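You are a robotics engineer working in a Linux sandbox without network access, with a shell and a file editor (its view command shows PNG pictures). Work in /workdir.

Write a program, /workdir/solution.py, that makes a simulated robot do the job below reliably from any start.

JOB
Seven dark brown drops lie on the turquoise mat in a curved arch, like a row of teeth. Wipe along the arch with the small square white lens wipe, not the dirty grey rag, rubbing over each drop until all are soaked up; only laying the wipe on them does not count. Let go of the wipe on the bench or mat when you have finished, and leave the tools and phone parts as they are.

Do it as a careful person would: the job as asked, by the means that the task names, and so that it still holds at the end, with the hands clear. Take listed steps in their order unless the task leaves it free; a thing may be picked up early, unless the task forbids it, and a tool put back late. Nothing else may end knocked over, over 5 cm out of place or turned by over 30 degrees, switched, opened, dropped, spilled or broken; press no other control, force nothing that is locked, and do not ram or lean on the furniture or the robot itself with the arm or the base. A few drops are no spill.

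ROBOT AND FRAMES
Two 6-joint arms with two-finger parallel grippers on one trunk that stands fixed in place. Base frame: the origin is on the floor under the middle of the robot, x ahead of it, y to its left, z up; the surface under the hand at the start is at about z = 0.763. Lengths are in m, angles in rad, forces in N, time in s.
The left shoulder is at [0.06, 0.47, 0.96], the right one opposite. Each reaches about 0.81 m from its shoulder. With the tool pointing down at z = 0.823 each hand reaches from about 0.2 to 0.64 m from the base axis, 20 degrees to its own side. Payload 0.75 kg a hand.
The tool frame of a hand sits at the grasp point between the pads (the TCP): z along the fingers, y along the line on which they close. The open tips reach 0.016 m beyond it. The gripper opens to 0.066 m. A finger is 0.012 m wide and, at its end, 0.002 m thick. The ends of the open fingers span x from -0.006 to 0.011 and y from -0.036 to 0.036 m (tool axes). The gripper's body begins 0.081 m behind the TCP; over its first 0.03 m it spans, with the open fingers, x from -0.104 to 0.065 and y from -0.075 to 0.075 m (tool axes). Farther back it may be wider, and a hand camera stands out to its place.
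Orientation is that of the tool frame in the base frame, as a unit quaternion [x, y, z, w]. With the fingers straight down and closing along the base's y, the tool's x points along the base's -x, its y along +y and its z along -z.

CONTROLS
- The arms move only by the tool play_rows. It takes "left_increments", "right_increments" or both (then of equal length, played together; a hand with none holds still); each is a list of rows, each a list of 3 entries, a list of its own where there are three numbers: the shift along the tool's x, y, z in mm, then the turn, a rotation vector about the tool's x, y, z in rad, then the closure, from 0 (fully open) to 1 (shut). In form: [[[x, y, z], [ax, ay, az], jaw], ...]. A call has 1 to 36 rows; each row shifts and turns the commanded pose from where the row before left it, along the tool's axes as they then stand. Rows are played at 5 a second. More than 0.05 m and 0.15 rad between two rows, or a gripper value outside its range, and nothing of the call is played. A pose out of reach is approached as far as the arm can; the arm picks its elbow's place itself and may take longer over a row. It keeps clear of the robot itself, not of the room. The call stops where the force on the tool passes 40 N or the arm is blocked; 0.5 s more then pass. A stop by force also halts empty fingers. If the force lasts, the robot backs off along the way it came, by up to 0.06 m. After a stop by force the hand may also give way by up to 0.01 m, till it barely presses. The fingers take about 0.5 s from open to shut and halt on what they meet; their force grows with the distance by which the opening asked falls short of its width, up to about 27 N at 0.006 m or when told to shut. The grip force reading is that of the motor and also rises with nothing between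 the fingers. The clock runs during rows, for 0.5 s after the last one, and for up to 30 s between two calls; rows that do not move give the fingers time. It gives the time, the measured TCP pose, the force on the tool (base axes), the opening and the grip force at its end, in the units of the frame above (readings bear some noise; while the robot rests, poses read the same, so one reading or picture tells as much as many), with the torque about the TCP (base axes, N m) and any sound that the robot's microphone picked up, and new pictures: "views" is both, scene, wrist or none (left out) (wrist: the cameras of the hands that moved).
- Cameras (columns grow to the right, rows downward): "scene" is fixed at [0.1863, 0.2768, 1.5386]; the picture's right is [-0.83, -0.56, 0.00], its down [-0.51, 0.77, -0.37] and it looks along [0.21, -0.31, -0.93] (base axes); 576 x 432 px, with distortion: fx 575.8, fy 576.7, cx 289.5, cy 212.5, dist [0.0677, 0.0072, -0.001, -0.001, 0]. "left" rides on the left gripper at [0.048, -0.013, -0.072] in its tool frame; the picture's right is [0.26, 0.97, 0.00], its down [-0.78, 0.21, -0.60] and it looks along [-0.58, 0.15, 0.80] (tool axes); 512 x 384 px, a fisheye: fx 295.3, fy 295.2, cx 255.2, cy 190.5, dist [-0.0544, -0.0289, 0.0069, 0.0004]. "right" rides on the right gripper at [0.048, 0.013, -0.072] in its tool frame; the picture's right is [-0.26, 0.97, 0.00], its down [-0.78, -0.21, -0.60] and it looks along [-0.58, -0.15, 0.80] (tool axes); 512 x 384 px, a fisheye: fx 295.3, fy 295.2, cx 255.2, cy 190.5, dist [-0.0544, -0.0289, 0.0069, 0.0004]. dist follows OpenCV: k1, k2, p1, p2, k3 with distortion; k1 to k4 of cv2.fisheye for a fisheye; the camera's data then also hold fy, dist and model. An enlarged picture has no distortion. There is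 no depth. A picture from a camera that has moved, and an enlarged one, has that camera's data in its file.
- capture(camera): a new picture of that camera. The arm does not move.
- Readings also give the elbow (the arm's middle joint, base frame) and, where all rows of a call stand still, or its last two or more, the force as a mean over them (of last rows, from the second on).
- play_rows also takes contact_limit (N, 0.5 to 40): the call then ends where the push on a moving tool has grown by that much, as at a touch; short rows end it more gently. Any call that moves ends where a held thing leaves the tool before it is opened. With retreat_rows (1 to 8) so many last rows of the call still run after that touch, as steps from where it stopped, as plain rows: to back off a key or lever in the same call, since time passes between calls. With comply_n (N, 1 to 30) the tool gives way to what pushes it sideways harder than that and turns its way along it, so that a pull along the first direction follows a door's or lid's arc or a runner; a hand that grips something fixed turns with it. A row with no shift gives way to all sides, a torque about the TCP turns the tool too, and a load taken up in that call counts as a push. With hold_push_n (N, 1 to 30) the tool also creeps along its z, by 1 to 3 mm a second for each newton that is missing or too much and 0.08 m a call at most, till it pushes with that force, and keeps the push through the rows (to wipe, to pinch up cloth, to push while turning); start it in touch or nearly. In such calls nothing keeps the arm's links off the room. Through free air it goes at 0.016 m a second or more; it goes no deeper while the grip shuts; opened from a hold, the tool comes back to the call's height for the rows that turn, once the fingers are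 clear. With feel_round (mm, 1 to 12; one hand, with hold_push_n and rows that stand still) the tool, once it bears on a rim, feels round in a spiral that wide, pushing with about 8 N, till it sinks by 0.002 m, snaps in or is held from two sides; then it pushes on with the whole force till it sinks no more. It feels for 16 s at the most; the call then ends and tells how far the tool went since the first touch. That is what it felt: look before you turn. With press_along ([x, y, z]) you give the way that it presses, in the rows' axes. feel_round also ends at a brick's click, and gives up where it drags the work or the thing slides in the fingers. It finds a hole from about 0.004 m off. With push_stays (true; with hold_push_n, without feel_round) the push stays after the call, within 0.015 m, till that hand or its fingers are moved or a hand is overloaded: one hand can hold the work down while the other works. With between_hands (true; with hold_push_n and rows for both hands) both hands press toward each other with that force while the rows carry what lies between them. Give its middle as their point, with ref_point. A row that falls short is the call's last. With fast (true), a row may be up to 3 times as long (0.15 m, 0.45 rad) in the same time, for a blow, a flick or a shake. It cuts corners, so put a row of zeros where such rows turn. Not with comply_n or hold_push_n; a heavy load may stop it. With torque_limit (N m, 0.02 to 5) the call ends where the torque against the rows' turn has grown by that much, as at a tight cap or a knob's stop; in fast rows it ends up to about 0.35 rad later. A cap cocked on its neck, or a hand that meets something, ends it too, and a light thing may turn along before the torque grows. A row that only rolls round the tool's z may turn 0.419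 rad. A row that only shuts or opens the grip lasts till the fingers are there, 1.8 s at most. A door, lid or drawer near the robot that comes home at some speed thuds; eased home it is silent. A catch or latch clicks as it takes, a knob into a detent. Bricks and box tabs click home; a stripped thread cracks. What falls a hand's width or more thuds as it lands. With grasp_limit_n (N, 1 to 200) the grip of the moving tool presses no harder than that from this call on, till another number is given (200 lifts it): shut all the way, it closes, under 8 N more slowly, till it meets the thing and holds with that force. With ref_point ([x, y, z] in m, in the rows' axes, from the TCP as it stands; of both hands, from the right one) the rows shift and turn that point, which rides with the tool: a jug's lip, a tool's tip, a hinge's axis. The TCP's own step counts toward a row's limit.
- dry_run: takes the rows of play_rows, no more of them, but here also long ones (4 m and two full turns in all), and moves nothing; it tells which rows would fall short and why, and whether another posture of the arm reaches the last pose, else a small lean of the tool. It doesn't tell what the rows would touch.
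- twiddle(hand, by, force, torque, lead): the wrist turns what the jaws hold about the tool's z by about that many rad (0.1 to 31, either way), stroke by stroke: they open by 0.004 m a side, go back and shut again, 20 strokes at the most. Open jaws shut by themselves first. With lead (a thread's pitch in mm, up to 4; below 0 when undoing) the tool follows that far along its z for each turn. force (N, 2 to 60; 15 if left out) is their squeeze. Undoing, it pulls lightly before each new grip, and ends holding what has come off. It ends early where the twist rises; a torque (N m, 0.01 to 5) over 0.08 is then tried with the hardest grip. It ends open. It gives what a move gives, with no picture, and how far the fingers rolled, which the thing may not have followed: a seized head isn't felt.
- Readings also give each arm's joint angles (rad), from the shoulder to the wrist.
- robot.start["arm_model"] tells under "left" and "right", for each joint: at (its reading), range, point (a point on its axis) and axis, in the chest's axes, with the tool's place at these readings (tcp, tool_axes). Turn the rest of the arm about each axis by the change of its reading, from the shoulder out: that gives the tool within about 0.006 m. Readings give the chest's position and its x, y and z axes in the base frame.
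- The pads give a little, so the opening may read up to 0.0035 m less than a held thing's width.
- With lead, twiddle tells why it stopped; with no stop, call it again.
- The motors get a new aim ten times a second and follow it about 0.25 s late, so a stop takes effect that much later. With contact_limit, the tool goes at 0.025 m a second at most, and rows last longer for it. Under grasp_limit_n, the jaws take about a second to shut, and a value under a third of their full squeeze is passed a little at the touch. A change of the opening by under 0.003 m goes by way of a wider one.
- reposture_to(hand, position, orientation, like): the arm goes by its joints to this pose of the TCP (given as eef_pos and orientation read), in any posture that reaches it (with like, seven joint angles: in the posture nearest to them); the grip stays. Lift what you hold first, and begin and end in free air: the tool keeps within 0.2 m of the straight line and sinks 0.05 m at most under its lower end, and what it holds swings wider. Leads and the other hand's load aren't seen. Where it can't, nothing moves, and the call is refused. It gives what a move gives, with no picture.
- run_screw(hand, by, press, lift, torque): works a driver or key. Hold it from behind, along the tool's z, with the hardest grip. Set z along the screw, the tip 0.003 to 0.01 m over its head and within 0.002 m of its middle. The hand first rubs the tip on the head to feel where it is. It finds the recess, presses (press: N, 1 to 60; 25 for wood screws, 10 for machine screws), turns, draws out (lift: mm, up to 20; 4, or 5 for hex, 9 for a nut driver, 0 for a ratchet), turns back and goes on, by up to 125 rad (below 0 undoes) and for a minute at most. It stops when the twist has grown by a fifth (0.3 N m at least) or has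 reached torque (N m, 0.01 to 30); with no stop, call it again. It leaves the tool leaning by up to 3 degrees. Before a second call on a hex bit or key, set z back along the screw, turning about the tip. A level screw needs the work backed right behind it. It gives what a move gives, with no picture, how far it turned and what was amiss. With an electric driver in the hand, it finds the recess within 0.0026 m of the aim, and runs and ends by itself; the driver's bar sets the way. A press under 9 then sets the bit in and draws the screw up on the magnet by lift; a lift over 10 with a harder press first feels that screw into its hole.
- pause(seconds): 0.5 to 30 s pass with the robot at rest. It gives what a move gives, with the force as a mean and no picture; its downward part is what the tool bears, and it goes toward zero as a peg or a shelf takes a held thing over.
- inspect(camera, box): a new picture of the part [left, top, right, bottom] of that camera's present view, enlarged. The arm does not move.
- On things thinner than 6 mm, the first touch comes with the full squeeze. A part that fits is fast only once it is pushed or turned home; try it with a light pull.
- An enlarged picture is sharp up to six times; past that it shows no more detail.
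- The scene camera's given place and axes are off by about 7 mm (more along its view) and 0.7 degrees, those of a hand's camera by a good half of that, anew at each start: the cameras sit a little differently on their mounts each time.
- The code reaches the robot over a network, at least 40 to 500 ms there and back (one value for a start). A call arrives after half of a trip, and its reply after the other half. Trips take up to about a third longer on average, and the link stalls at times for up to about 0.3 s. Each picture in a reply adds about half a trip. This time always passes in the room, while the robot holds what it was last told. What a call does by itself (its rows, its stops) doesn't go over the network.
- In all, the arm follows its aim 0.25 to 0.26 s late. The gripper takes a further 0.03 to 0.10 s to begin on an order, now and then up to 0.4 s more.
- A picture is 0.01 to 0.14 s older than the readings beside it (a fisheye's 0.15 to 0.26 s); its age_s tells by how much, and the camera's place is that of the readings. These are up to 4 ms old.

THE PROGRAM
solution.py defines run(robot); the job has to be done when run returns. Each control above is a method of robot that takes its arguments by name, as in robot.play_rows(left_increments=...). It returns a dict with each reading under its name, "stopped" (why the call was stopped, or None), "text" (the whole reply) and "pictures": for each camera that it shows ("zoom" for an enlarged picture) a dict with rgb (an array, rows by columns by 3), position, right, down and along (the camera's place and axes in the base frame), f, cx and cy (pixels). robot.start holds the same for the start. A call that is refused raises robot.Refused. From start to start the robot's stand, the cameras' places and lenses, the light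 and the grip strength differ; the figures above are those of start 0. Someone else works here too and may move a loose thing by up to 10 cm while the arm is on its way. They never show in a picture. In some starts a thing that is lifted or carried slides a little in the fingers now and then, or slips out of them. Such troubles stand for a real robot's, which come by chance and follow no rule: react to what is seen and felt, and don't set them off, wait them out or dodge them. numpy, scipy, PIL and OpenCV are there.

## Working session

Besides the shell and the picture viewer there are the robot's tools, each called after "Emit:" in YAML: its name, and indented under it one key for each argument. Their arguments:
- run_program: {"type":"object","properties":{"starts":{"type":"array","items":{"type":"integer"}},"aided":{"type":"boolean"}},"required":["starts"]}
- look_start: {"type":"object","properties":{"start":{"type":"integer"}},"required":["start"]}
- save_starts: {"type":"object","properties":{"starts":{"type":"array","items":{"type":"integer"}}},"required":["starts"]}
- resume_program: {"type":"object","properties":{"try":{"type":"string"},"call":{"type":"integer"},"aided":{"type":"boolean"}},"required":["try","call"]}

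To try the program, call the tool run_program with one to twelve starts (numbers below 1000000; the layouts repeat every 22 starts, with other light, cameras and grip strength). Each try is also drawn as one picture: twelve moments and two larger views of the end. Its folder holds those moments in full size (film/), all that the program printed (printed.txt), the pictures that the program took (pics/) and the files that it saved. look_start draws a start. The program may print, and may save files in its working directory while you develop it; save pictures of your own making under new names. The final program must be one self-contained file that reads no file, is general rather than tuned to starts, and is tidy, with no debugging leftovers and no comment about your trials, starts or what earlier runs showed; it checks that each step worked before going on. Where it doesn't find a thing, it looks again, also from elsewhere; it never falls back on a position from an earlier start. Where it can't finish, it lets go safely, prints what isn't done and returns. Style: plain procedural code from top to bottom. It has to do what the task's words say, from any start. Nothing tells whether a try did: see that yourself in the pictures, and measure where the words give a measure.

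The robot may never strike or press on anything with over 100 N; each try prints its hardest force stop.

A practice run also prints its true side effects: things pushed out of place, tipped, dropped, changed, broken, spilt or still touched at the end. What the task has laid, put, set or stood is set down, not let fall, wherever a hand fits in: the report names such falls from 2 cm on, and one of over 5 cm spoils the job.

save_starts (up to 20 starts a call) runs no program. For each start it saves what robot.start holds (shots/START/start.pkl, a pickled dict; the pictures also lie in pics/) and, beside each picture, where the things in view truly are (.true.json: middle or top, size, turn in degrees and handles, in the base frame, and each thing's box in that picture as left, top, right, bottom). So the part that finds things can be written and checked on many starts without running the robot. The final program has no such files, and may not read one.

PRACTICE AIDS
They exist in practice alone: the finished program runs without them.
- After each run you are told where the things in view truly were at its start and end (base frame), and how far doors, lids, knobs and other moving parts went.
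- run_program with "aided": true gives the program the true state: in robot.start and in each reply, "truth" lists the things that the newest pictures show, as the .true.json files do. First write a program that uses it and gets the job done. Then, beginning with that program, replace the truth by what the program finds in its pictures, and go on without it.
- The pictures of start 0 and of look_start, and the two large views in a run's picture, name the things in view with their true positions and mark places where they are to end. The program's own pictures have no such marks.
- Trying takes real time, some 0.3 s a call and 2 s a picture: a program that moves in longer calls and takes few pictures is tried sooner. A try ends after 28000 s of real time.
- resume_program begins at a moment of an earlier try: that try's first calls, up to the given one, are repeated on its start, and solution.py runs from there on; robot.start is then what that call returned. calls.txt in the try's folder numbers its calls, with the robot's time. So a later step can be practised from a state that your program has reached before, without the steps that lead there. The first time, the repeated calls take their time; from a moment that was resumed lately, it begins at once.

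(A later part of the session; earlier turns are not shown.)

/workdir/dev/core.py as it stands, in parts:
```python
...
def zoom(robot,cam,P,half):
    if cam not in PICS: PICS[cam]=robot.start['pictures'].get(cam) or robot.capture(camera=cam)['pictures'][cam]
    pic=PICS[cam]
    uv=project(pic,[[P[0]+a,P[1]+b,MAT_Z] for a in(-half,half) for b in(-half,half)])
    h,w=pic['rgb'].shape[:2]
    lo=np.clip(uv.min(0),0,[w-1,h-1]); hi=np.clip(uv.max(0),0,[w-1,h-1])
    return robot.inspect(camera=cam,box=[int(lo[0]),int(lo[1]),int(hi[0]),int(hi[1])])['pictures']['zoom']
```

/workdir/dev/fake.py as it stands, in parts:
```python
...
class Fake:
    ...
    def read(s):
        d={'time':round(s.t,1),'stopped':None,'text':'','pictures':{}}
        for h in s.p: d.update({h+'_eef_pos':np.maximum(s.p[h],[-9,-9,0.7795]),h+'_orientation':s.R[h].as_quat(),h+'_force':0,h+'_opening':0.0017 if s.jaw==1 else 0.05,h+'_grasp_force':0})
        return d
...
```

```bash
cd /workdir; cat solution.py
```

```text
"""Wipe the arch of drops off the repair mat with the white lens wipe (left hand)."""
import cv2
import numpy as np
from scipy.ndimage import gaussian_filter1d
from scipy.spatial.transform import Rotation

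MAT_Z = 0.763
TOUCH_Z = MAT_Z + 0.016                 # TCP height with the fingertips on the mat
LOW_Z = TOUCH_Z + 0.035                 # TCP height from which the hand comes down on the mat
HOP_Z = TOUCH_Z + 0.055                 # TCP height at which the wipe hangs clear of the mat
LOOK_Z = TOUCH_Z + 0.09                 # TCP height from which the hand camera sees the whole wipe
DOWN = np.diag([-1.0, 1.0, -1.0])       # fingers down, closing along the base's y
SHOULDER = np.array([0.06, 0.47])
REACH = 0.59                            # of the fingertips on the mat, from the shoulder
YAW_MIDDLE, YAW_RANGE = -0.8, 2.7       # how far the wrist can turn the hand about the vertical
RIGHT_PARK = [0.19, -0.18, 1.05]
LEFT_PARKS = [[0.36, 0.42, 1.0], [0.22, 0.3, 1.05], [0.42, 0.5, 1.05]]
SLACK = 0.0075                          # how far joint friction makes the tool trail its command
SAG = [0.3, 0.6], [0.004, 0.023]        # by reach: how much lower the tool runs coming in than going out
SLOPE = 0.04                            # how far the hand goes on while it lands
SOAK_SPEED = 0.006                      # slow enough for the wipe to take up a whole drop
DRAW_SPEED = 0.013                      # slow enough for liquid to follow a full wipe
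EASE_SPEED = 0.026                      # at which the wipe is laid down
TAIL = 0.035                            # how far the wipe trails behind the fingertips
OFFSETS = [0.006, 0.001, 0.012]         # how far it may trail to their right
LIFTS = [0.011, 0.017]                  # fingertips this far off the mat let it trail flat
MARGIN = 0.032                          # room that a stroke leaves to other things and to the edge of the mat
STEP = 0.01                             # strokes are planned in pieces of this length
SPECK = 4e-6                            # area under which a dot is not told from the grain of the mat
DROPS = 7
PATIENCE = 900                          # time after which no further round of strokes is begun

CELL = 0.0005                           # maps of the bench: columns run along x, rows along y
ORIGIN = np.array([0.15, -0.2])
GRID = ORIGIN + CELL * np.dstack(np.meshgrid(np.arange(1000), np.arange(1400)))


# ---------------------------------------------------------------- seeing

def cells(points):
    """Column and row in the maps of base-frame points."""
    return np.clip(np.rint((np.asarray(points) - ORIGIN) / CELL), 0, [999, 1399]).astype(np.int32)


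def value_at(field, points):
    index = cells(points)
    return field[index[..., 1], index[..., 0]]


def disc(width):
    size = int(width / CELL) | 1
    return cv2.getStructuringElement(cv2.MORPH_ELLIPSE, (size, size))


def band(path, width):
    """Map of the ground along a path."""
    return cv2.polylines(np.zeros(GRID.shape[:2], np.uint8), [cells(path)], False, 1, int(width / CELL))


def project(picture, points):
    """Pixels at which points on the mat appear in a picture."""
    rays = np.concatenate([points, np.full_like(points[..., :1], MAT_Z)], -1) - picture["position"]
    x, y, z = (rays @ np.asarray(picture[axis]) for axis in ("right", "down", "along"))
    radius = np.maximum(np.hypot(x, y), 1e-9)
    angle = np.minimum(np.arctan2(radius, z), 1.2)
    k = picture.get("dist")
    if picture.get("model") == "fisheye":
        bent = angle * np.polyval([*k[::-1], 1], angle ** 2)
    elif k is not None:
        bent = np.tan(angle) * np.polyval([k[4], k[1], k[0], 1], np.tan(angle) ** 2)
    else:
        bent = np.tan(angle)
    return np.stack([picture["cx"] + picture["f"] * bent * x / radius,
                     picture["cy"] + picture.get("fy", picture["f"]) * bent * y / radius], -1)


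def top_view(picture, shift=0.0):
    """Maps of a picture: its shade, and where it shows mat, liquid, traces of it, and things of other colours."""
    pixels = project(picture, GRID - shift).astype(np.float32)
    colours = cv2.remap(picture["rgb"].astype(np.float32), pixels[..., 0], pixels[..., 1], cv2.INTER_LINEAR)
    colours = cv2.GaussianBlur(colours, (0, 0), 1.0)
    red, green, blue = colours.transpose(2, 0, 1)
    turquoise = (np.minimum(green, blue) > 1.5 * red) & (green > 0.74 * blue) & (blue > 0.9 * green) & (green > 45)
    mat_colour = np.median(colours[turquoise], axis=0) if turquoise.any() else np.inf
    r, g, b = (colours / mat_colour).transpose(2, 0, 1)
    liquid = (g > 1.13 * b) & (g < 0.8) & (r * b < 1.3 * g * g)
    pale = (red > 0.78 * blue) & (blue > 0.5 * red) & (r > 1.4)
    return {"shade": g, "mat": (g > 0.3) & (g > 0.78 * b) & (g < 1.13 * b) & (r < 1.5 * g),
            "liquid": liquid, "traces": liquid | (g > np.maximum(1.075, 0.835 + 0.3 * g) * b) & (green > 1.05 * red),
            "pale": pale, "white": pale & (g > 0.95), "tan": pale & (red > 1.06 * blue) & (green > 0.75 * red),
            "dark": (g < 0.85) & (r > 1.6 * g) & ~liquid}


def blobs(mask, operation, width):
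    """Middle, area and convex outline of each patch of a cleaned mask, the largest first."""
    mask = cv2.morphologyEx(mask.astype(np.uint8), operation, disc(width))
    found = []
    for outline in cv2.findContours(mask, cv2.RETR_EXTERNAL, cv2.CHAIN_APPROX_SIMPLE)[0]:
        hull = cv2.convexHull(outline)
        moments = cv2.moments(hull)
        if moments["m00"] > 0:
            middle = ORIGIN + CELL * np.array([moments["m10"], moments["m01"]]) / moments["m00"]
            found.append((middle, moments["m00"] * CELL ** 2, hull))
    return sorted(found, key=lambda blob: -blob[1])


def mat_around(view, middle, radius):
    """Share of a circle that lies on bare mat."""
    return value_at(view["mat"], middle + radius * way_of(np.arange(0, 6.2, 0.2))).mean()


def find_drops(view):
    """The longest chain of drops with mat around them, in order from its left end to its right."""
    drops = np.array([middle for middle, area, _ in blobs(view["liquid"], cv2.MORPH_CLOSE, 0.003)
                      if 4e-5 < area < 3e-4 and mat_around(view, middle, 0.012) > 0.5])
    if len(drops) < 3:
        return np.zeros((0, 2))
    linked = np.linalg.matrix_power(np.linalg.norm(drops[:, None] - drops, axis=2) < 0.055, len(drops))
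    drops = drops[linked[np.argmax(linked.sum(axis=1))]]
    angles = np.arctan2(*(drops - drops.mean(axis=0)).T)
    order = np.argsort(angles)
    gaps = np.diff(angles[order], append=angles[order[0]] + 2 * np.pi)
    drops = np.roll(drops[order], -1 - np.argmax(gaps), axis=0)
    return drops if drops[0, 1] > drops[-1, 1] else drops[::-1]


def find_wipe(view, bench):
    """Middle of the wipe, or None; notes the yaw at which to pinch it.

    Dry, it is a white square, or a large pale thing on ground that was clear. Wet, it is a small tan wad.
    """
    for middle, area, hull in blobs(view["pale"], cv2.MORPH_OPEN, 0.009):
        if not 1.5e-3 < area < 9e-3 or np.linalg.norm(middle - bench["arch"].mean(axis=0)) > 0.24:
            continue
        sides = CELL * np.array(cv2.minAreaRect(hull)[1])
        square = area > max(3.5e-3, 0.8 * sides.prod()) and sides.max() < 1.5 * sides.min()
        if square and value_at(view["white"], middle) or value_at(bench["clear"], middle):
            bench["clear"] |= cv2.dilate(cv2.fillConvexPoly(np.zeros_like(bench["clear"]), hull, 1), disc(0.01))
            bench["pinch yaw"] = 0.0
            return middle
    for middle, area, hull in blobs(view["tan"], cv2.MORPH_CLOSE, 0.006):
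        if area > 3e-5 and value_at(cv2.erode(bench["clear"], disc(0.024)), middle):
            long_side = max(np.diff(cv2.boxPoints(cv2.minAreaRect(hull)), axis=0), key=np.linalg.norm)
            bench["pinch yaw"] = (np.arctan2(long_side[1], long_side[0]) + np.pi / 2) % np.pi - np.pi / 2
            return middle
    return None


def scene_view(robot, shift=0.0, around=None):
    """Top view from the scene camera, enlarged round a place if one is given."""
    picture = robot.start["pictures"]["scene"]
    if around is None:
        return top_view(robot.capture(camera="scene")["pictures"]["scene"], shift)
    corners = project(picture, around - shift + 0.115 * np.array([[-1, -1], [-1, 1], [1, -1], [1, 1]]))
    corners = np.clip(corners, 0, np.array(picture["rgb"].shape[1::-1]) - 1).astype(int)
    box = corners.min(axis=0).tolist() + corners.max(axis=0).tolist()
    return top_view(robot.inspect(camera="scene", box=box)["pictures"]["zoom"], shift)


def hand_view(arm):
    arm["now"] = arm["robot"].pause(seconds=0.5)
    return top_view(arm["robot"].capture(camera="left")["pictures"]["left"])


# ---------------------------------------------------------------- moving
# A pose is [x, y, z, roll, pitch, yaw] of the TCP; with all angles zero the hand stands as DOWN.

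def axes_of(pose):
    return Rotation.from_euler("XYZ", pose[3:]).as_matrix() @ DOWN


def tcp(arm):
    return np.array(arm["now"][arm["hand"] + "_eef_pos"])


def aim_at_reading(arm):
    turn = Rotation.from_quat(arm["now"][arm["hand"] + "_orientation"]) * Rotation.from_matrix(DOWN)
    roll, pitch, yaw = turn.as_euler("XYZ")
    arm["aim"] = np.array([*tcp(arm), roll, pitch, np.unwrap([arm["aim"][5], yaw])[1]])


def new_arm(robot, hand):
    arm = {"robot": robot, "hand": hand, "now": robot.start, "jaw": 0.0, "aim": np.zeros(6)}
    aim_at_reading(arm)
    return arm


def play(arm, poses, push=None):
    """Lead the hand through poses, one a row, bearing down if a push is given; False if it did not get through."""
    down = (-axes_of(arm["aim"])[2]).tolist()
    options = {"hold_push_n": push, "press_along": down} if push else {}
    rows = []
    for pose in np.array(poses):
        if push:
            pose[2] = arm["aim"][2]
        axes = axes_of(arm["aim"])
        turn = Rotation.from_matrix(axes.T @ axes_of(pose)).as_rotvec()
        rows.append([(1000 * (pose - arm["aim"])[:3] @ axes).tolist(), turn.tolist(), arm["jaw"]])
        arm["aim"] = pose
    arm["now"] = arm["robot"].play_rows(**{arm["hand"] + "_increments": rows}, views="none", **options)
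    if arm["now"]["stopped"] or "out of reach" in arm["now"]["text"]:
        aim_at_reading(arm)
        return False
    if push:
        arm["aim"][2] = tcp(arm)[2] - 0.01
    return True


def evenly(points, lengths):
    """Points along a line of points, at most one apart when its pieces have these lengths."""
    along = np.concatenate([[0], np.cumsum(lengths)])
    marks = np.linspace(0, along[-1], int(along[-1]) + 2)
    return np.column_stack([np.interp(marks, along, axis) for axis in np.transpose(points)])


def follow(arm, poses, step, push=None):
    """Go through poses in rows of a length (one for all, or one for each), shorter where the hand turns."""
    poses = np.vstack([arm["aim"], poses])
    change = np.diff(poses, axis=0)
    shifts = np.linalg.norm(change[:, :2] if push else change[:, :3], axis=1)
    rows = evenly(poses, np.maximum(shifts / step, np.linalg.norm(change[:, 3:], axis=1) / 0.135))[1:]
    return all(play(arm, part, push) for part in np.split(rows, range(len(rows) % 36 or 36, len(rows), 36)))


def move(arm, place, angles=(0, 0, 0), speed=0.13):
    """Go straight to a pose, and correct until the reading is near it."""
    target = np.array([*place, *angles], dtype=float)
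    for _ in range(3):
        if follow(arm, target, speed / 5):
            if np.linalg.norm(place - tcp(arm)) < 0.022:
                return True
            target[:3] += np.clip(place - tcp(arm), -0.015, 0.015)
    return False


def rise(arm, height):
    return arm["aim"][2] >= height or move(arm, [*arm["aim"][:2], height], arm["aim"][3:], 0.075)


def touch_down(arm, place, angles):
    """Lower the fingertips onto the mat at a place, until they bear on it."""
    if not (move(arm, [*place, LOW_Z], angles) and move(arm, [*place, TOUCH_Z + 0.002], angles, 0.06)):
        return False
    for _ in range(4):
        before = tcp(arm)[2]
        play(arm, [arm["aim"]] * 3, push=4)
        if tcp(arm)[2] < TOUCH_Z + 0.008 and before - tcp(arm)[2] < 0.002:
            return True
    return False


def unit(vectors):
    return vectors / np.linalg.norm(vectors, axis=-1, keepdims=True)


def way_of(headings):
    return np.stack([np.cos(headings), np.sin(headings)], -1)


def left_of(ways):
    return ways[..., ::-1] * [-1, 1]


def yaw_along(ways):
    """Yaws at which the flat of the fingers faces these ways, in the turn that the wrist reaches best."""
    yaws = np.unwrap(np.arctan2(ways[:, 1], ways[:, 0])) + np.pi / 2
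    return yaws - 2 * np.pi * np.round(((yaws.min() + yaws.max()) / 2 - YAW_MIDDLE) / (2 * np.pi))


def glide(arm, path, speeds, lift=0.0, push=None):
    """Land on a slope and rub along a path, at a speed for each of its points, bearing down if a push is given.

    The hand turns with the path, so that the wipe always trails behind it and is not rolled into a ball.
    It allows for the slack and sag of the joints, and points outward where the arm would else be stretched.
    """
    marks = np.column_stack([path, np.broadcast_to(speeds, len(path))])
    marks = evenly(marks, np.linalg.norm(np.diff(path, axis=0), axis=1) / 0.002)
    points = marks[:, :2]
    ways = unit(gaussian_filter1d(np.gradient(points, axis=0), 5, axis=0, mode="nearest"))
    outward, reach = unit(points - SHOULDER), np.linalg.norm(points - SHOULDER, axis=1, keepdims=True)
    lean = outward * np.clip(4 * (reach - 0.53), 0, 0.3)
    out, left = (np.clip(3 * (ways * axis).sum(axis=1, keepdims=True), -1, 1) for axis in (outward, left_of(outward)))
    aims = points - (TOUCH_Z - MAT_Z) * lean + SLACK * (out * outward + left * left_of(outward))
    yaws = np.clip(yaw_along(ways), YAW_MIDDLE - YAW_RANGE, YAW_MIDDLE + YAW_RANGE)
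    coming_in = (1 - out) / 2
    coming_in[0] = np.clip(-2 * ways[0] @ outward[0] - 0.7, 0, 1)
    heights = TOUCH_Z + lift - 0.0025 + coming_in * np.interp(reach, *SAG)
    heights[0] -= 0.0025
    poses = np.column_stack([aims, heights, lean[:, 1], -lean[:, 0], yaws])

    if not (rise(arm, HOP_Z) and move(arm, [*aims[0] - SLOPE * ways[0], HOP_Z], poses[0, 3:])
            and follow(arm, poses[0], 0.015)):
        return False
    side = left_of(ways[0])
    poses[:, :2] += side * np.clip((aims[0] - SLACK * ways[0] - tcp(arm)[:2]) @ side, -0.01, 0.01)
    for part in np.array_split(np.arange(1, len(poses)), len(poses) // 20 + 1):
        if not follow(arm, poses[part], marks[part, 2] / 5, push):
            return False
        poses[:, 2] += 0.6 * np.clip(TOUCH_Z + lift - tcp(arm)[2], -0.005, 0.005)
    return np.linalg.norm(tcp(arm)[:2] - points[-1]) < 0.025


def holding(arm):
    return arm["jaw"] == 1.0 and 0.0003 < arm["now"]["left_opening"] < 0.015


def let_go(arm):
    """Open the fingers just over the mat, where nothing can fall from them."""
    move(arm, [*arm["aim"][:2], TOUCH_Z + 0.01], arm["aim"][3:], 0.06)
    for jaw in (0.8, 0.5):
        arm["jaw"] = jaw
        play(arm, [arm["aim"]] * 3)


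# ---------------------------------------------------------------- the steps of the job

def study_bench(arm):
    """Find the arch, the wipe and the clear ground, in the frame in which the arm reads its own place."""
    robot = arm["robot"]
    arch = np.zeros((0, 2))
    for park in LEFT_PARKS:
        move(arm, park)
        picture = robot.capture(camera="scene")["pictures"]["scene"]
        rough = find_drops(top_view(picture))
        if len(rough):
            arch = max(arch, rough, find_drops(scene_view(robot, around=rough.mean(axis=0))), key=len)
        if len(arch) >= DROPS:
            break
    if len(arch) < 4:
        return None

    # The hand camera, low over the drops, tells by how much the scene camera is off.
    for back, height in ((0.005, LOW_Z), (0.03, LOW_Z + 0.02), (-0.02, LOW_Z + 0.04)):
        above = arch.mean(axis=0) - [back, 0]
        move(arm, [*above, LOOK_Z + 0.04])
        move(arm, [*above, height], speed=0.1)
        seen = find_drops(hand_view(arm))
        pairs = (seen[:, None] - arch).reshape(-1, 2)
        agree = np.linalg.norm(pairs[:, None] - pairs, axis=2) < 0.007
        if len(pairs) and agree.sum(axis=1).max() >= 4:
            break
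    else:
        return None
    shift = np.median(pairs[agree[np.argmax(agree.sum(axis=1))]], axis=0)
    return map_bench(top_view(picture, shift), arch + shift, shift)


def map_bench(view, arch, shift):
    clear = cv2.morphologyEx(view["mat"].astype(np.uint8), cv2.MORPH_CLOSE, disc(0.003)) | band(arch, 0.03)
    bench = {"arch": arch, "shift": shift, "clear": clear, "rubbed": band(arch, 0.06),
             "home": arch[0] + [0, 0.065]}
    bench["wipe"] = find_wipe(view, bench)
    patches = cv2.connectedComponents(cv2.morphologyEx(clear, cv2.MORPH_OPEN, disc(0.025)))[1]
    bench["clear"] = np.uint8(patches == value_at(patches, arch[len(arch) // 2]))
    return bench


def hover_over_wipe(arm, bench):
    """Bring the hand over the wipe and see that it is there; look for it afresh where it is not."""
    for park in [None] + LEFT_PARKS:
        if park is not None:
            rise(arm, LOOK_Z + 0.06)
            move(arm, park)
            bench["wipe"] = find_wipe(scene_view(arm["robot"], bench["shift"]), bench)
        for _ in range(3):
            if bench["wipe"] is None:
                break
            move(arm, [*bench["wipe"] + [0.005, 0], LOOK_Z])
            seen = find_wipe(hand_view(arm), bench)
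            if seen is not None and np.linalg.norm(seen - bench["wipe"]) < 0.016:
                return True
            bench["wipe"] = seen
    return False


def pick_up_wipe(arm, bench):
    """Pinch up a fold of the wipe. Both fingertips must bear on it, so each new try leans the hand anew."""
    if arm["jaw"] == 1.0:
        move(arm, [*bench["wipe"], HOP_Z])
        let_go(arm)
    for tries, lean in enumerate((0, -0.05, 0.05, -0.09, 0.09, -0.025, 0.025, 0)):
        arm["jaw"] = 0.0
        rise(arm, LOOK_Z)
        if not hover_over_wipe(arm, bench):
            return False
        arm["jaw"], yaw = 0.3, bench["pinch yaw"]
        if touch_down(arm, bench["wipe"] + [0.004, -0.004], (lean * np.cos(yaw), lean * np.sin(yaw), yaw)):
            arm["jaw"] = 1.0
            play(arm, [arm["aim"]] * 3)
            if arm["now"]["left_opening"] > 0.0012 or tries > 3:
                rise(arm, HOP_Z)
                if holding(arm):
                    return True
            let_go(arm)
    return False


def rub(arm, bench, path, speeds, lift=0.0, push=None):
    """Rub along a path with the wipe; if the wipe is lost on the way, take it up again and repeat."""
    bench["rubbed"] |= band(path, 0.08)
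    for _ in range(4):
        if not (holding(arm) or pick_up_wipe(arm, bench)):
            return False
        done = glide(arm, path, speeds, lift, push)
        bench["wipe"] = tcp(arm)[:2]
        rise(arm, HOP_Z)
        if done or holding(arm):
            return done and (holding(arm) or pick_up_wipe(arm, bench))
    return False


def rub_arch(arm, bench):
    """Rub slowly over the drops from the left end of the arch to its right, and back along a lane before it."""
    arch = bench["arch"]
    across = unit(arch[0] - arch[-1])
    inward = left_of(across)
    line = arch + 0.002 * unit(arch - (arch[0] + arch[-1]) / 2)
    turn = np.radians([0, 30, 60, 90])[:, None]
    bend = line[-1] + 0.025 * ((1 + np.sin(turn)) * inward + (1 - np.cos(turn)) * across)
    path = np.array([line[0] + 0.025 * inward, *line, *bend, arch[0] + 0.05 * inward + 0.085 * across])
    return rub(arm, bench, path, np.where(np.arange(len(path)) <= len(arch), SOAK_SPEED, DRAW_SPEED), push=2)


def survey(arm, bench):
    """Hold the wipe aside and look at the mat; None if the arm hides it from every place."""
    rise(arm, HOP_Z)
    aside = [*bench["home"] + [-0.01, 0.055], LOOK_Z - 0.015]
    for place, roll in [(aside, -0.7)] + [(park, 0) for park in LEFT_PARKS]:
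        move(arm, place, (roll, 0, 0))
        view = scene_view(arm["robot"], bench["shift"], bench["arch"].mean(axis=0) + [-0.03, 0.025])
        hidden = cv2.morphologyEx(np.uint8(view["dark"]), cv2.MORPH_OPEN, disc(0.008)) & band(bench["arch"], 0.05)
        if hidden.sum() * CELL ** 2 < 2e-4:
            return view
    return None


def find_puddles(bench, view):
    """Middle and area of the liquid that is left where the wipe has been, the largest puddle first."""
    hand = cv2.morphologyEx(np.uint8(view["dark"] | view["tan"]), cv2.MORPH_OPEN, disc(0.003))
    ground = bench["rubbed"] & cv2.erode(bench["clear"] & ~hand, disc(0.012))
    return [(middle, area) for middle, area, _ in blobs(view["traces"] & ground, cv2.MORPH_CLOSE, 0.002)
            if area > SPECK]


def dry_ground(bench, view):
    """Map of the mat that has kept its shade; where it is damp it is a few percent darker, or it shines."""
    before, now = (cv2.GaussianBlur(v["shade"], (0, 0), 3) + 0.01 for v in (bench["before"], view))
    change = now / before
    change /= np.percentile(change[view["mat"] & bench["before"]["mat"]], 65)
    return np.uint8(np.abs(change - 1) < 0.03)


def stroke_through(bench, dry, puddle, area, tried):
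    """The stroke through a puddle that best rubs it out on dry mat and keeps clear of other things, or None.

    A full wipe draws liquid along behind it, gathers more on damp mat and loses it on dry mat.
    So it leaves the arch, which is to end clean, by the shortest way.
    Strokes set out in all directions and grow piece by piece; the best of each place and heading is kept.
    A puddle that has outlasted strokes along the tried ways is met from another side.
    The stroke is given as two lines: that of the fingertips, and that of the trailing end of the wipe.
    """
    room = CELL * cv2.distanceTransform(bench["clear"], cv2.DIST_L2, 5)
    margin = min(MARGIN, value_at(room, puddle) - 0.003)
    near_arch = cv2.blur(np.float32(band(bench["arch"][1:-1], 0.085)), (24, 24))
    dryness = cv2.blur(np.float32(dry), (36, 36)) * (1 - near_arch)
    middle_heading, heading_range = YAW_MIDDLE - np.pi / 2, YAW_RANGE + 0.3

    headings = middle_heading + np.arange(-heading_range, heading_range, 0.11)
    along = np.arange(-TAIL, TAIL, STEP)
    lines = puddle + along[:, None] * way_of(headings)[:, None]
    free = (value_at(room, lines) > np.minimum(margin, np.interp(along, [-TAIL, 0], [0.012, MARGIN]))).all(axis=1)
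    tips, headings = lines[free][:, along > -STEP], headings[free]
    tails = tips - TAIL * way_of(headings)[:, None]
    loads = np.full(len(tips), 1e6 * area + 30)
    costs = 8 * np.maximum(way_of(headings) @ np.reshape(tried, (-1, 2)).T, 0).sum(axis=1)

    best_cost, best = np.inf, None
    for pieces in range(45):
        tips, tails, headings, loads, costs = (np.repeat(x, 3, axis=0) for x in (tips, tails, headings, loads, costs))
        turns = np.resize([0, 0.22, -0.22], len(tips))
        headings += turns
        tip = tips[:, -1] + STEP * way_of(headings)
        tail = tip + TAIL * unit(tails[:, -1] - tip)
        tips, tails = np.hstack([tips, tip[:, None]]), np.hstack([tails, tail[:, None]])
        loads = np.maximum(loads + 2 - 8.5 * value_at(dryness, tail), 0)
        costs += 0.2 + 3 * np.abs(turns) + 8 * value_at(near_arch, tail)
        free = ((np.minimum(value_at(room, tip), value_at(room, tail)) > min(MARGIN, margin + 0.001 * pieces))
                & (np.linalg.norm(tip - SHOULDER, axis=1) < REACH) & (abs(headings - middle_heading) < heading_range))
        if not free.any():
            break
        order = np.flatnonzero(free)[np.argsort((loads + costs)[free])]
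        places = np.rint(np.column_stack([tip / 0.008, headings / 0.22])[order]) @ [1, 1e3, 1e6]
        keep = order[np.sort(np.unique(places, return_index=True)[1])]
        tips, tails, headings, loads, costs = (x[keep] for x in (tips, tails, headings, loads, costs))
        totals = costs + loads * (1 + 2 * value_at(near_arch, tails[:, -1]))
        if pieces >= 3 and totals.min() < best_cost:
            best_cost, best = totals.min(), (tips[totals.argmin()], tails[totals.argmin()])
    return best


def rub_leftovers(arm, bench):
    """Rub over whatever liquid is still to be seen; gives the puddles left at the end, or None if unseen."""
    strokes = []
    while True:
        view = survey(arm, bench)
        puddles = view and find_puddles(bench, view)
        if not puddles or arm["now"]["time"] > PATIENCE:
            return puddles
        dry = dry_ground(bench, view)
        passed = np.zeros_like(dry)
        for middle, area in puddles[:3]:
            tried = [way for place, way in strokes if np.linalg.norm(place - middle) < 0.008]
            stroke = None if value_at(passed, middle) else stroke_through(bench, dry & ~passed, middle, area, tried)
            if stroke is None:
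                continue
            tips, tails = stroke
            ways = unit(np.gradient(tips, axis=0))
            path = tips + OFFSETS[len(tried) % len(OFFSETS)] * left_of(ways)
            speeds = np.where(STEP * np.arange(len(path)) < 2 * TAIL, SOAK_SPEED, DRAW_SPEED)
            lift = LIFTS[len(tried) % len(LIFTS)]
            if not rub(arm, bench, path, speeds, lift) and not holding(arm):
                return puddles
            strokes.append((middle, ways[0]))
            passed |= band(tails, 0.024)
        if not passed.any():
            return puddles


def wipe_lies_apart(arm, bench):
    """Look from just over the mat whether the wipe lies there, and not at the fingertips."""
    for aside, height in (([0.03, 0.01], LOW_Z + 0.01), ([0.015, -0.015], LOW_Z + 0.025)):
        move(arm, [*bench["home"] + aside, height], speed=0.075)
        seen = find_wipe(hand_view(arm), bench)
        if seen is not None:
            return seen[0] < tcp(arm)[0] - 0.012
    return False


def put_down_wipe(arm, bench):
    """Trail the wipe onto the mat, ease the fingers open and draw them out of it; see that it stays behind.

    A wet wipe may cling to a finger. It is then rubbed off on the mat, never toward the edge of the bench.
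    """
    for lift, way in ((0.004, [0, -1]), (0.0, [0.7, -0.7]), (0.0, [0, -1]), (0.0, [0.7, -0.7]), (0.0, [0, -1])):
        path = bench["home"] + np.outer([-0.005, 0.015, 0.045], way)
        glide(arm, path[:2], EASE_SPEED, lift)
        arm["jaw"] = 0.85
        play(arm, [arm["aim"]] * 3)
        move(arm, [*path[2], TOUCH_Z + lift], arm["aim"][3:], EASE_SPEED)
        rise(arm, LOW_Z)
        if wipe_lies_apart(arm, bench):
            return True
    return False


def wipe_drops(arm, bench):
    """Take up the wipe and rub until the mat is clean; tells what is not done, if anything."""
    if not pick_up_wipe(arm, bench):
        return "the lens wipe could not be found and picked up, so no drop is wiped"
    bench["before"] = survey(arm, bench)
    if bench["before"] is None:
        return "the mat could not be seen, so no drop is wiped"
    if not (rub_arch(arm, bench) or holding(arm) and rub_arch(arm, bench)):
        return "the wipe could not be led along the whole arch"
    puddles = rub_leftovers(arm, bench)
    if puddles is None:
        return "the mat could not be seen after wiping, so liquid may be left"
    if puddles:
        area = 1e6 * sum(area for _, area in puddles)
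        return f"{len(puddles)} droplet(s), {area:.0f} mm2 in all, are left on the mat"
    return None


def run(robot):
    arm = new_arm(robot, "left")
    bench = None
    try:
        move(new_arm(robot, "right"), RIGHT_PARK)
        bench = study_bench(arm)
        undone = wipe_drops(arm, bench) if bench else "the arch of drops was not found, so nothing is wiped"
    except robot.Refused as refusal:
        aim_at_reading(arm)
        undone = f"the wiping broke off at a refused call ({refusal})"
    print(f"Not done: {undone}." if undone else "The arch is wiped; no drop is to be seen, though the mat may be damp.")

    try:
        if arm["jaw"] == 1.0 and not put_down_wipe(arm, bench):
            print("Not done: the wipe was let go, but is not seen lying on the mat.")
        arm["jaw"] = 0.0
        rise(arm, LOOK_Z + 0.06)
        move(arm, LEFT_PARKS[0])
    except robot.Refused as refusal:
        print(f"Not done: letting go and clearing the hand broke off at a refused call ({refusal}).")
```

```bash
cd /workdir; for s in 100 101 102 103 104 105 106 107 108 109; do echo == $s; cat runs/050_start$s/printed.txt; grep -n -i "stop\|left the\|slip" runs/050_start$s/calls.txt | cut -c1-260 | head -5; done; head -c 1500 runs/050_start101/calls.txt
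python3 - <<'E'
from PIL import Image, ImageDraw
import glob
ims=[]
for s in range(100,110):
    f=sorted(glob.glob(f'runs/050_start{s}/pics/*zoom.png'))[-1]
    im=Image.open(f).convert('RGB'); im=im.resize((480,int(480*im.height/im.width)))
    ImageDraw.Draw(im).text((5,5),str(s),fill=(255,0,0)); ims.append(im)
H=max(i.height for i in ims)
M=Image.new('RGB',(480*4,H*3))
for k,i in enumerate(ims): M.paste(i,(480*(k%4),H*(k//4)))
M.save('dev/ends050.png'); print(M.size)
E
```

```text
== 100
Not done: 1 droplet(s), 18 mm2 in all, are left on the mat.
== 101
The arch is wiped; no drop is to be seen, though the mat may be damp.
== 102
The arch is wiped; no drop is to be seen, though the mat may be damp.
== 103
Not done: 3 droplet(s), 80 mm2 in all, are left on the mat.
== 104
The arch is wiped; no drop is to be seen, though the mat may be damp.
== 105
Not done: 6 droplet(s), 191 mm2 in all, are left on the mat.
== 106
Not done: 3 droplet(s), 85 mm2 in all, are left on the mat.
== 107
The arch is wiped; no drop is to be seen, though the mat may be damp.
== 108
Not done: 1 droplet(s), 7 mm2 in all, are left on the mat.
== 109
The arch is wiped; no drop is to be seen, though the mat may be damp.
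1 2.6 s play_rows
2 3.7 s play_rows
3 4.0 s capture
4 4.8 s inspect
5 8.6 s play_rows
6 10.3 s play_rows
7 11.4 s pause
8 11.6 s capture
9 13.9 s play_rows
10 15.6 s play_rows
11 16.7 s pause
12 16.9 s capture
13 18.6 s play_rows
14 19.8 s play_rows
15 21.1 s play_rows
16 22.4 s play_rows
17 24.0 s play_rows
18 25.1 s play_rows
19 26.5 s play_rows
20 28.0 s play_rows
21 29.8 s play_rows
22 30.7 s play_rows
23 31.8 s pause
24 32.0 s capture
25 33.9 s play_rows
26 35.1 s play_rows
27 36.4 s play_rows
28 37.7 s play_rows
29 38.9 s play_rows
30 41.2 s play_rows
31 42.9 s play_rows
32 44.6 s play_rows
33 44.8 s inspect
34 48.4 s play_rows
35 50.0 s play_rows
36 57.9 s play_rows
37 65.2 s play_rows
38 72.4 s play_rows
39 79.5 s play_rows
40 87.1 s play_rows
41 91.2 s play_rows
42 95.1 s play_rows
43 98.5 s play_rows
44 102.0 s play_rows
45 105.5 s play_rows
46 108.9 s play_rows
47 110.8 s play_rows
48 116.3 s play_rows
49 116.4 s inspect
50 120.6 s play_rows
51 122.1 s play_rows
52 123.8 s play_rows
53 131.6 s play_rows
54 137.9 s play_rows
55 141.7 s play_rows
56 145.4 s play_rows
57 149.1 s play_rows
58 152.8 s play_rows
59 156.4 s play_rows
60 160.4 s play_rows
61 161.6 s play_rows
62 164.2 s play_rows
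63 166.0 s play_rows
64 167.3 s play_rows
65 175.2 s play_rows
66 181.7 s play_rows
67 185.6 s play_rows
68 189.2 s play_rows
69 193.1 s play_rows
70 196.8 s play_rows
71 200.4 s play_rows
72 204.1 s play_rows
73 207.8 s play_rows
74 211.3 s play_rows
75 212.6 s play_rows
76 218.6(1920, 1086)
```

View /workdir/dev/ends050.png

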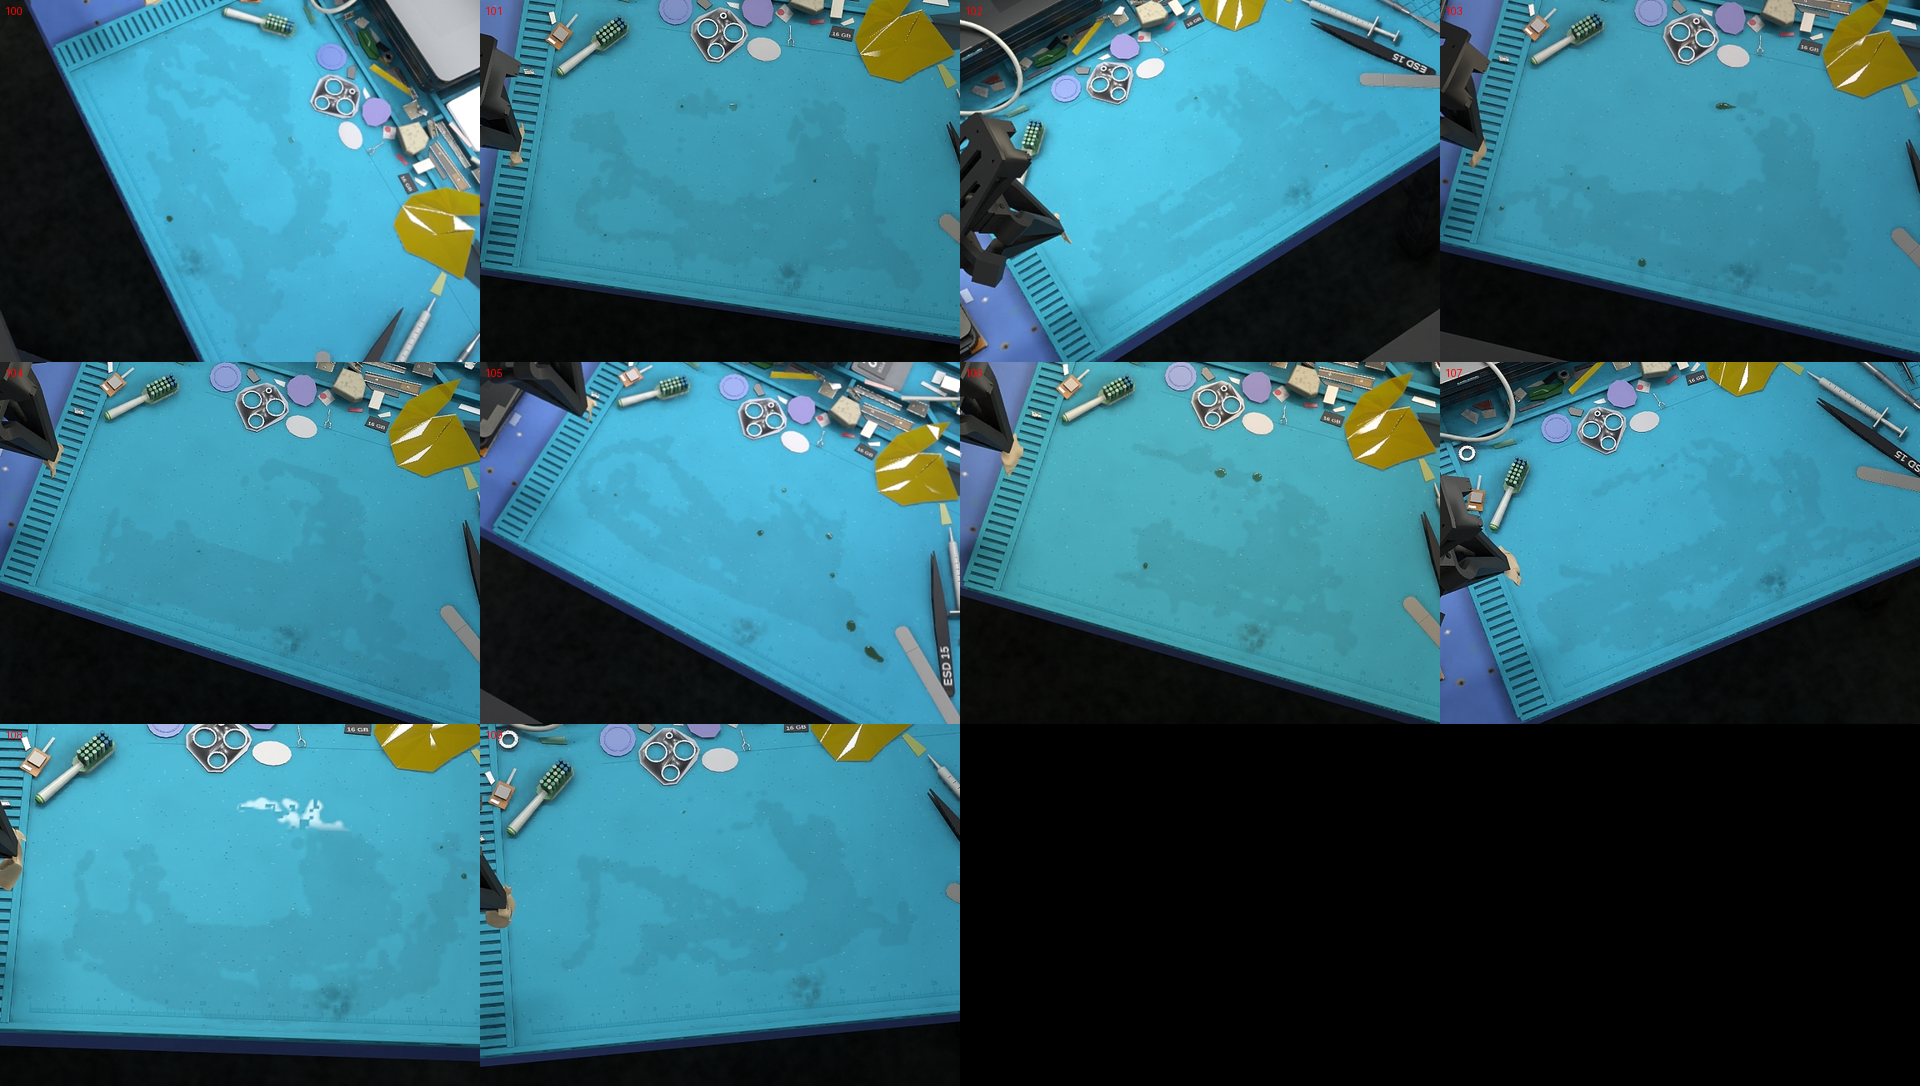

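```bash
cd /workdir; for s in 100 101 102 103 104 105 106 107 108 109; do echo == $s $(tail -1 runs/050_start$s/calls.txt) first $(stat -c %y $(ls runs/050_start$s/pics/*.png | head -1) | cut -c12-19) last $(stat -c %y $(ls runs/050_start$s/pics/*.png | tail -1) | cut -c12-19) film $(stat -c %y runs/050_start$s/film.png | cut -c12-19); grep -v "play_rows$\|inspect$\|capture$\|pause$" runs/050_start$s/calls.txt | head; done; stat -c %y solution.py
python3 - <<'E'
from PIL import Image, ImageDraw
import glob
rows=[]
for s in (100,103,105,106):
    fs=sorted(glob.glob(f'runs/050_start{s}/pics/*zoom.png'))[2:]
    t={int(l.split()[0]):l.split()[1] for l in open(f'runs/050_start{s}/calls.txt')}
    idx=[round(i*(len(fs)-1)/4) for i in range(5)]
    r=[]
    for i in idx:
        im=Image.open(fs[i]).convert('RGB'); im=im.resize((400,int(400*im.height/im.width)))
        n=int(fs[i].split('/')[-1][:3])
        ImageDraw.Draw(im).text((5,5),f'{s} {i}/{len(fs)} t={t.get(n)}',fill=(255,0,0)); r.append(im)
    rows.append(r)
M=Image.new('RGB',(2000,4*302))
for j,r in enumerate(rows):
    for k,i in enumerate(r): M.paste(i,(400*k,302*j))
M.save('dev/prog050.png')
E
```

```text
== 100 277 932.2 s play_rows first 00:00:00 last 00:00:00 film 00:00:00
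== 101 260 842.5 s play_rows first 00:00:00 last 00:00:00 film 00:00:00
== 102 295 943.4 s play_rows first 00:00:00 last 00:00:00 film 00:00:00
== 103 287 937.6 s play_rows first 00:00:00 last 00:00:00 film 00:00:00
== 104 156 488.1 s play_rows first 00:00:00 last 00:00:00 film 00:00:00
== 105 280 987.2 s play_rows first 00:00:00 last 00:00:00 film 00:00:00
== 106 303 992.9 s play_rows first 00:00:00 last 00:00:00 film 00:00:00
== 107 162 501.8 s play_rows first 00:00:00 last 00:00:00 film 00:00:00
== 108 109 332.3 s play_rows first 00:00:00 last 00:00:00 film 00:00:00
== 109 178 560.9 s play_rows first 00:00:00 last 00:00:00 film 00:00:00
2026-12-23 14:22:54.238790499 +0000
```

View /workdir/dev/prog050.png

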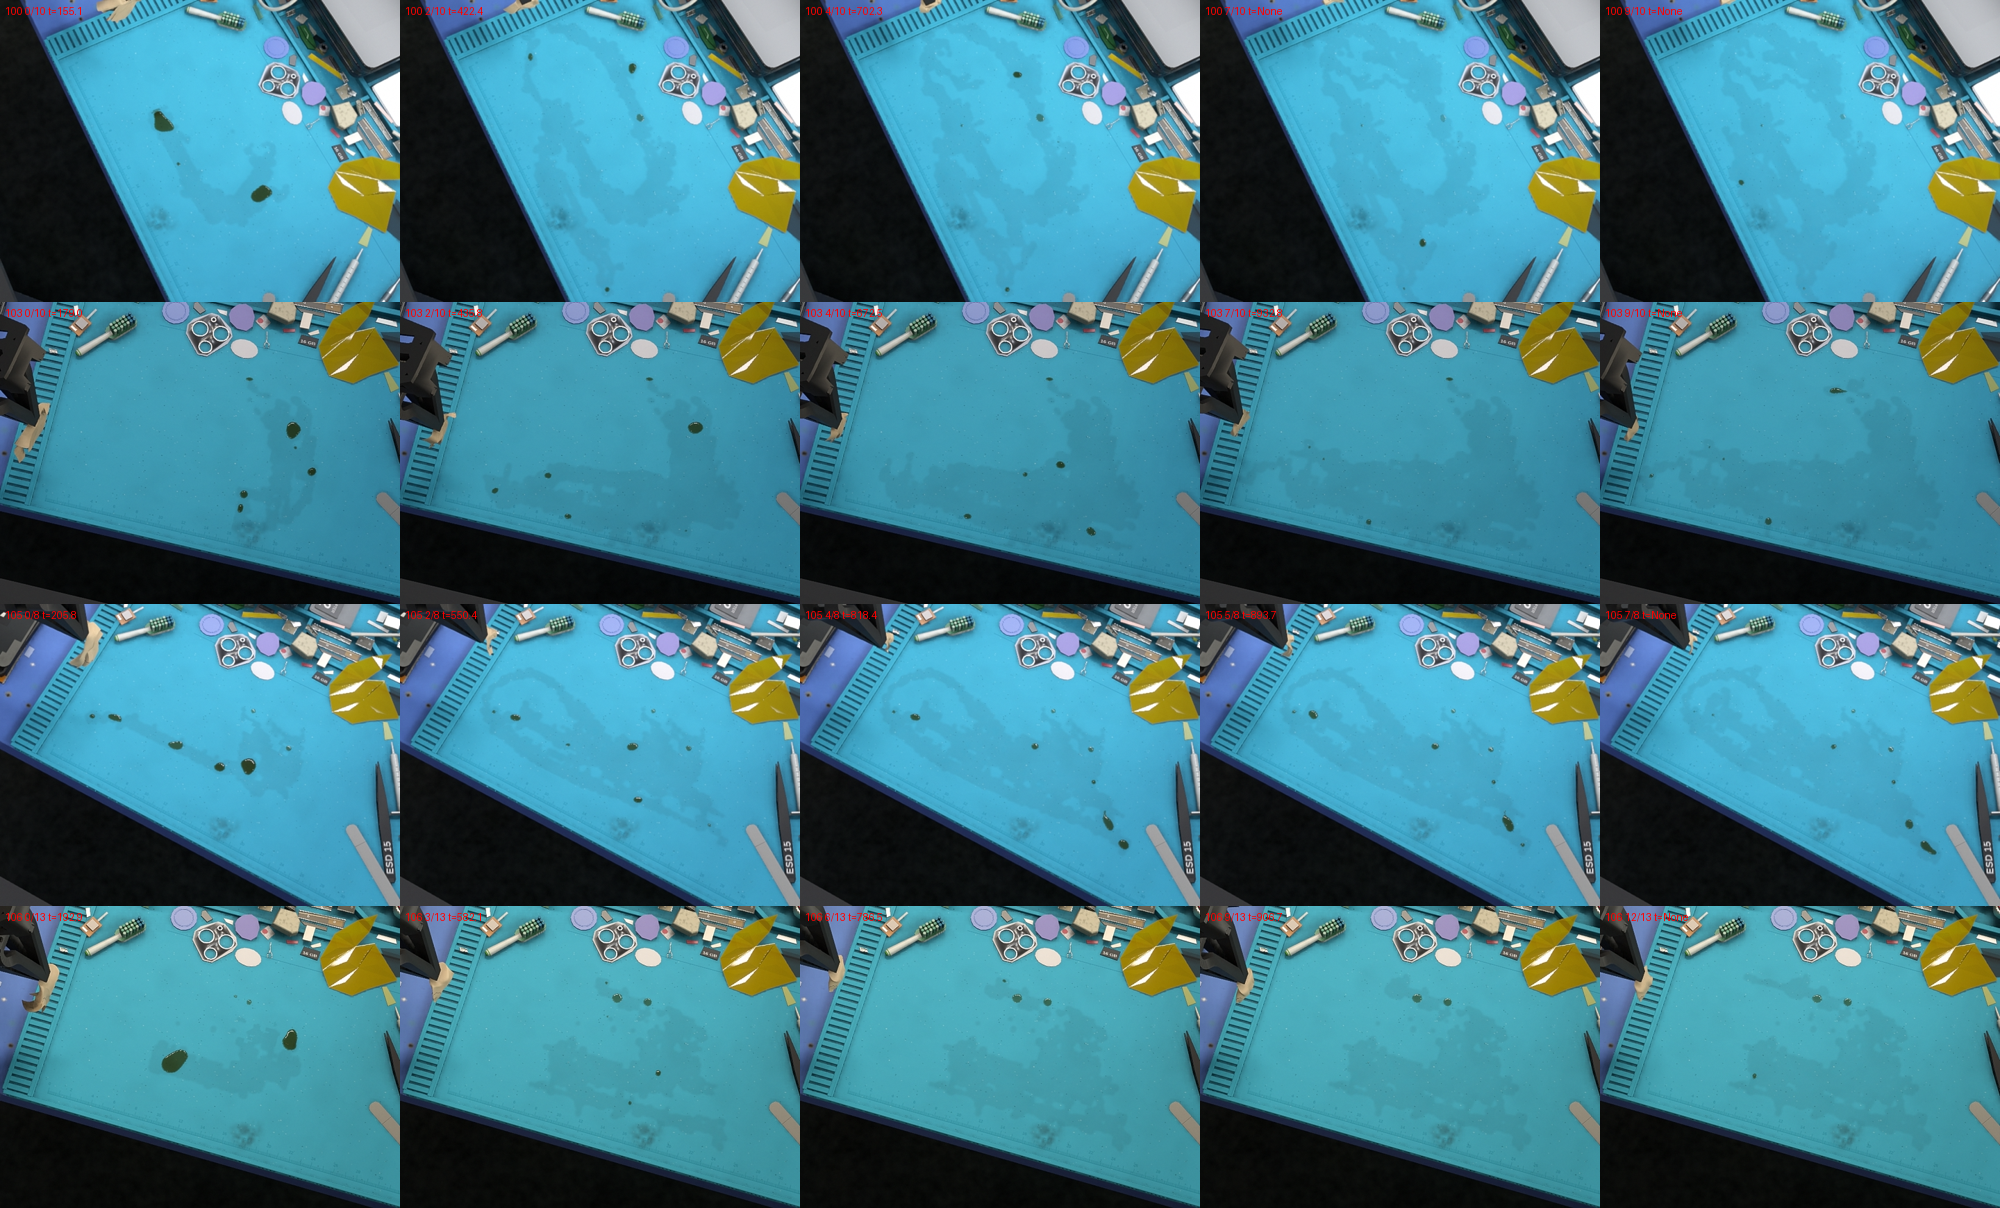

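```bash
cd /workdir; python3 - <<'E'
import glob,os,time,collections
runs=collections.defaultdict(list)
for d in sorted(glob.glob('runs/0*')):
    try: t=float(open(d+'/calls.txt').read().strip().split('\n')[-1].split()[1])
    except Exception: t=0
    runs[os.path.basename(d)[:3]].append((t,os.stat(d).st_ctime))
for k,v in list(runs.items())[-16:]:
    print(k,len(v),'max',max(t for t,_ in v),'sum',round(sum(t for t,_ in v)),[time.strftime('%H:%M',time.gmtime(c)) for _,c in v])
E
ls -lt --time-style=+%d_%H:%M dev/*.py | head -30
```

```text
034 1 max 258.6 sum 259 ['04:16']
035 1 max 173.0 sum 173 ['04:33']
036 4 max 131.0 sum 434 ['04:47', '04:49', '04:48', '04:49']
037 4 max 150.1 sum 559 ['05:05', '05:05', '05:06', '05:04']
038 4 max 291.2 sum 1105 ['05:33', '05:32', '05:31', '05:34']
039 4 max 625.3 sum 1704 ['06:29', '05:56', '06:17', '06:11']
040 4 max 307.6 sum 1192 ['07:03', '07:03', '07:02', '07:03']
041 4 max 454.2 sum 1769 ['07:24', '07:27', '07:28', '07:27']
043 4 max 368.6 sum 1251 ['07:51', '07:55', '07:51', '07:50']
044 1 max 298.6 sum 299 ['08:24']
045 8 max 541.1 sum 3709 ['08:53', '08:44', '08:49', '08:47', '08:47', '08:52', '08:52', '08:49']
046 8 max 454.8 sum 2595 ['09:35', '09:32', '09:45', '09:56', '09:56', '09:53', '09:57', '09:52']
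047 8 max 699.8 sum 4438 ['11:03', '10:49', '11:06', '10:56', '10:56', '10:54', '10:57', '11:03']
048 8 max 1000.3 sum 5858 ['12:43', '12:49', '12:28', '12:54', '12:33', '13:05', '12:49', '12:37']
049 8 max 901.4 sum 5499 ['13:52', '14:10', '14:00', '14:04', '13:49', '13:51', '13:58', '14:07']
050 10 max 992.9 sum 7519 ['15:14', '15:08', '15:08', '15:11', '14:52', '15:12', '15:11', '14:52', '14:43', '14:57']
-rw-r--r-- 1 agent agent 28443 23_14:22 dev/final.py
-rw-r--r-- 1 agent agent 29974 23_14:22 dev/main.py
-rw-r--r-- 1 agent agent 29892 23_14:22 dev/main_v12.py
-rw-r--r-- 1 agent agent 29435 23_13:14 dev/main_v11.py
-rw-r--r-- 1 agent agent  1280 23_11:57 dev/plan.py
-rw-r--r-- 1 agent agent 29283 23_11:56 dev/main_v10.py
-rw-r--r-- 1 agent agent 28193 23_10:27 dev/exp.py
-rw-r--r-- 1 agent agent  1266 23_10:26 dev/flap.py
-rw-r--r-- 1 agent agent   835 23_10:23 dev/reg.py
-rw-r--r-- 1 agent agent  1015 23_10:22 dev/dbg.py
-rw-r--r-- 1 agent agent 27543 23_09:28 dev/main_v9.py
-rw-r--r-- 1 agent agent  1476 23_09:27 dev/heat.py
-rw-r--r-- 1 agent agent  2195 23_09:22 dev/tot.py
-rw-r--r-- 1 agent agent  3382 23_09:22 dev/df.py
-rw-r--r-- 1 agent agent  1468 23_09:21 dev/trk.py
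-rw-r--r-- 1 agent agent   934 23_08:26 dev/hp.py
-rw-r--r-- 1 agent agent  1756 23_08:26 dev/eff.py
-rw-r--r-- 1 agent agent 27684 23_08:26 dev/main_v8.py
-rw-r--r-- 1 agent agent 27882 23_07:06 dev/main_v7.py
-rw-r--r-- 1 agent agent 25784 23_06:40 dev/main_v6.py
-rw-r--r-- 1 agent agent   571 23_05:40 dev/var.py
-rw-r--r-- 1 agent agent 23165 23_05:39 dev/main_v5.py
-rw-r--r-- 1 agent agent   570 23_05:34 dev/sum.py
-rw-r--r-- 1 agent agent   599 23_05:10 dev/x17.py
-rw-r--r-- 1 agent agent 24206 23_05:10 dev/main_v4.py
-rw-r--r-- 1 agent agent  4586 23_04:53 dev/x16.py
-rw-r--r-- 1 agent agent  3833 23_04:53 dev/k1.py
-rw-r--r-- 1 agent agent   470 23_04:49 dev/wr.py
-rw-r--r-- 1 agent agent  3927 23_04:39 dev/x15.py
-rw-r--r-- 1 agent agent   555 23_04:39 dev/whole.py
```

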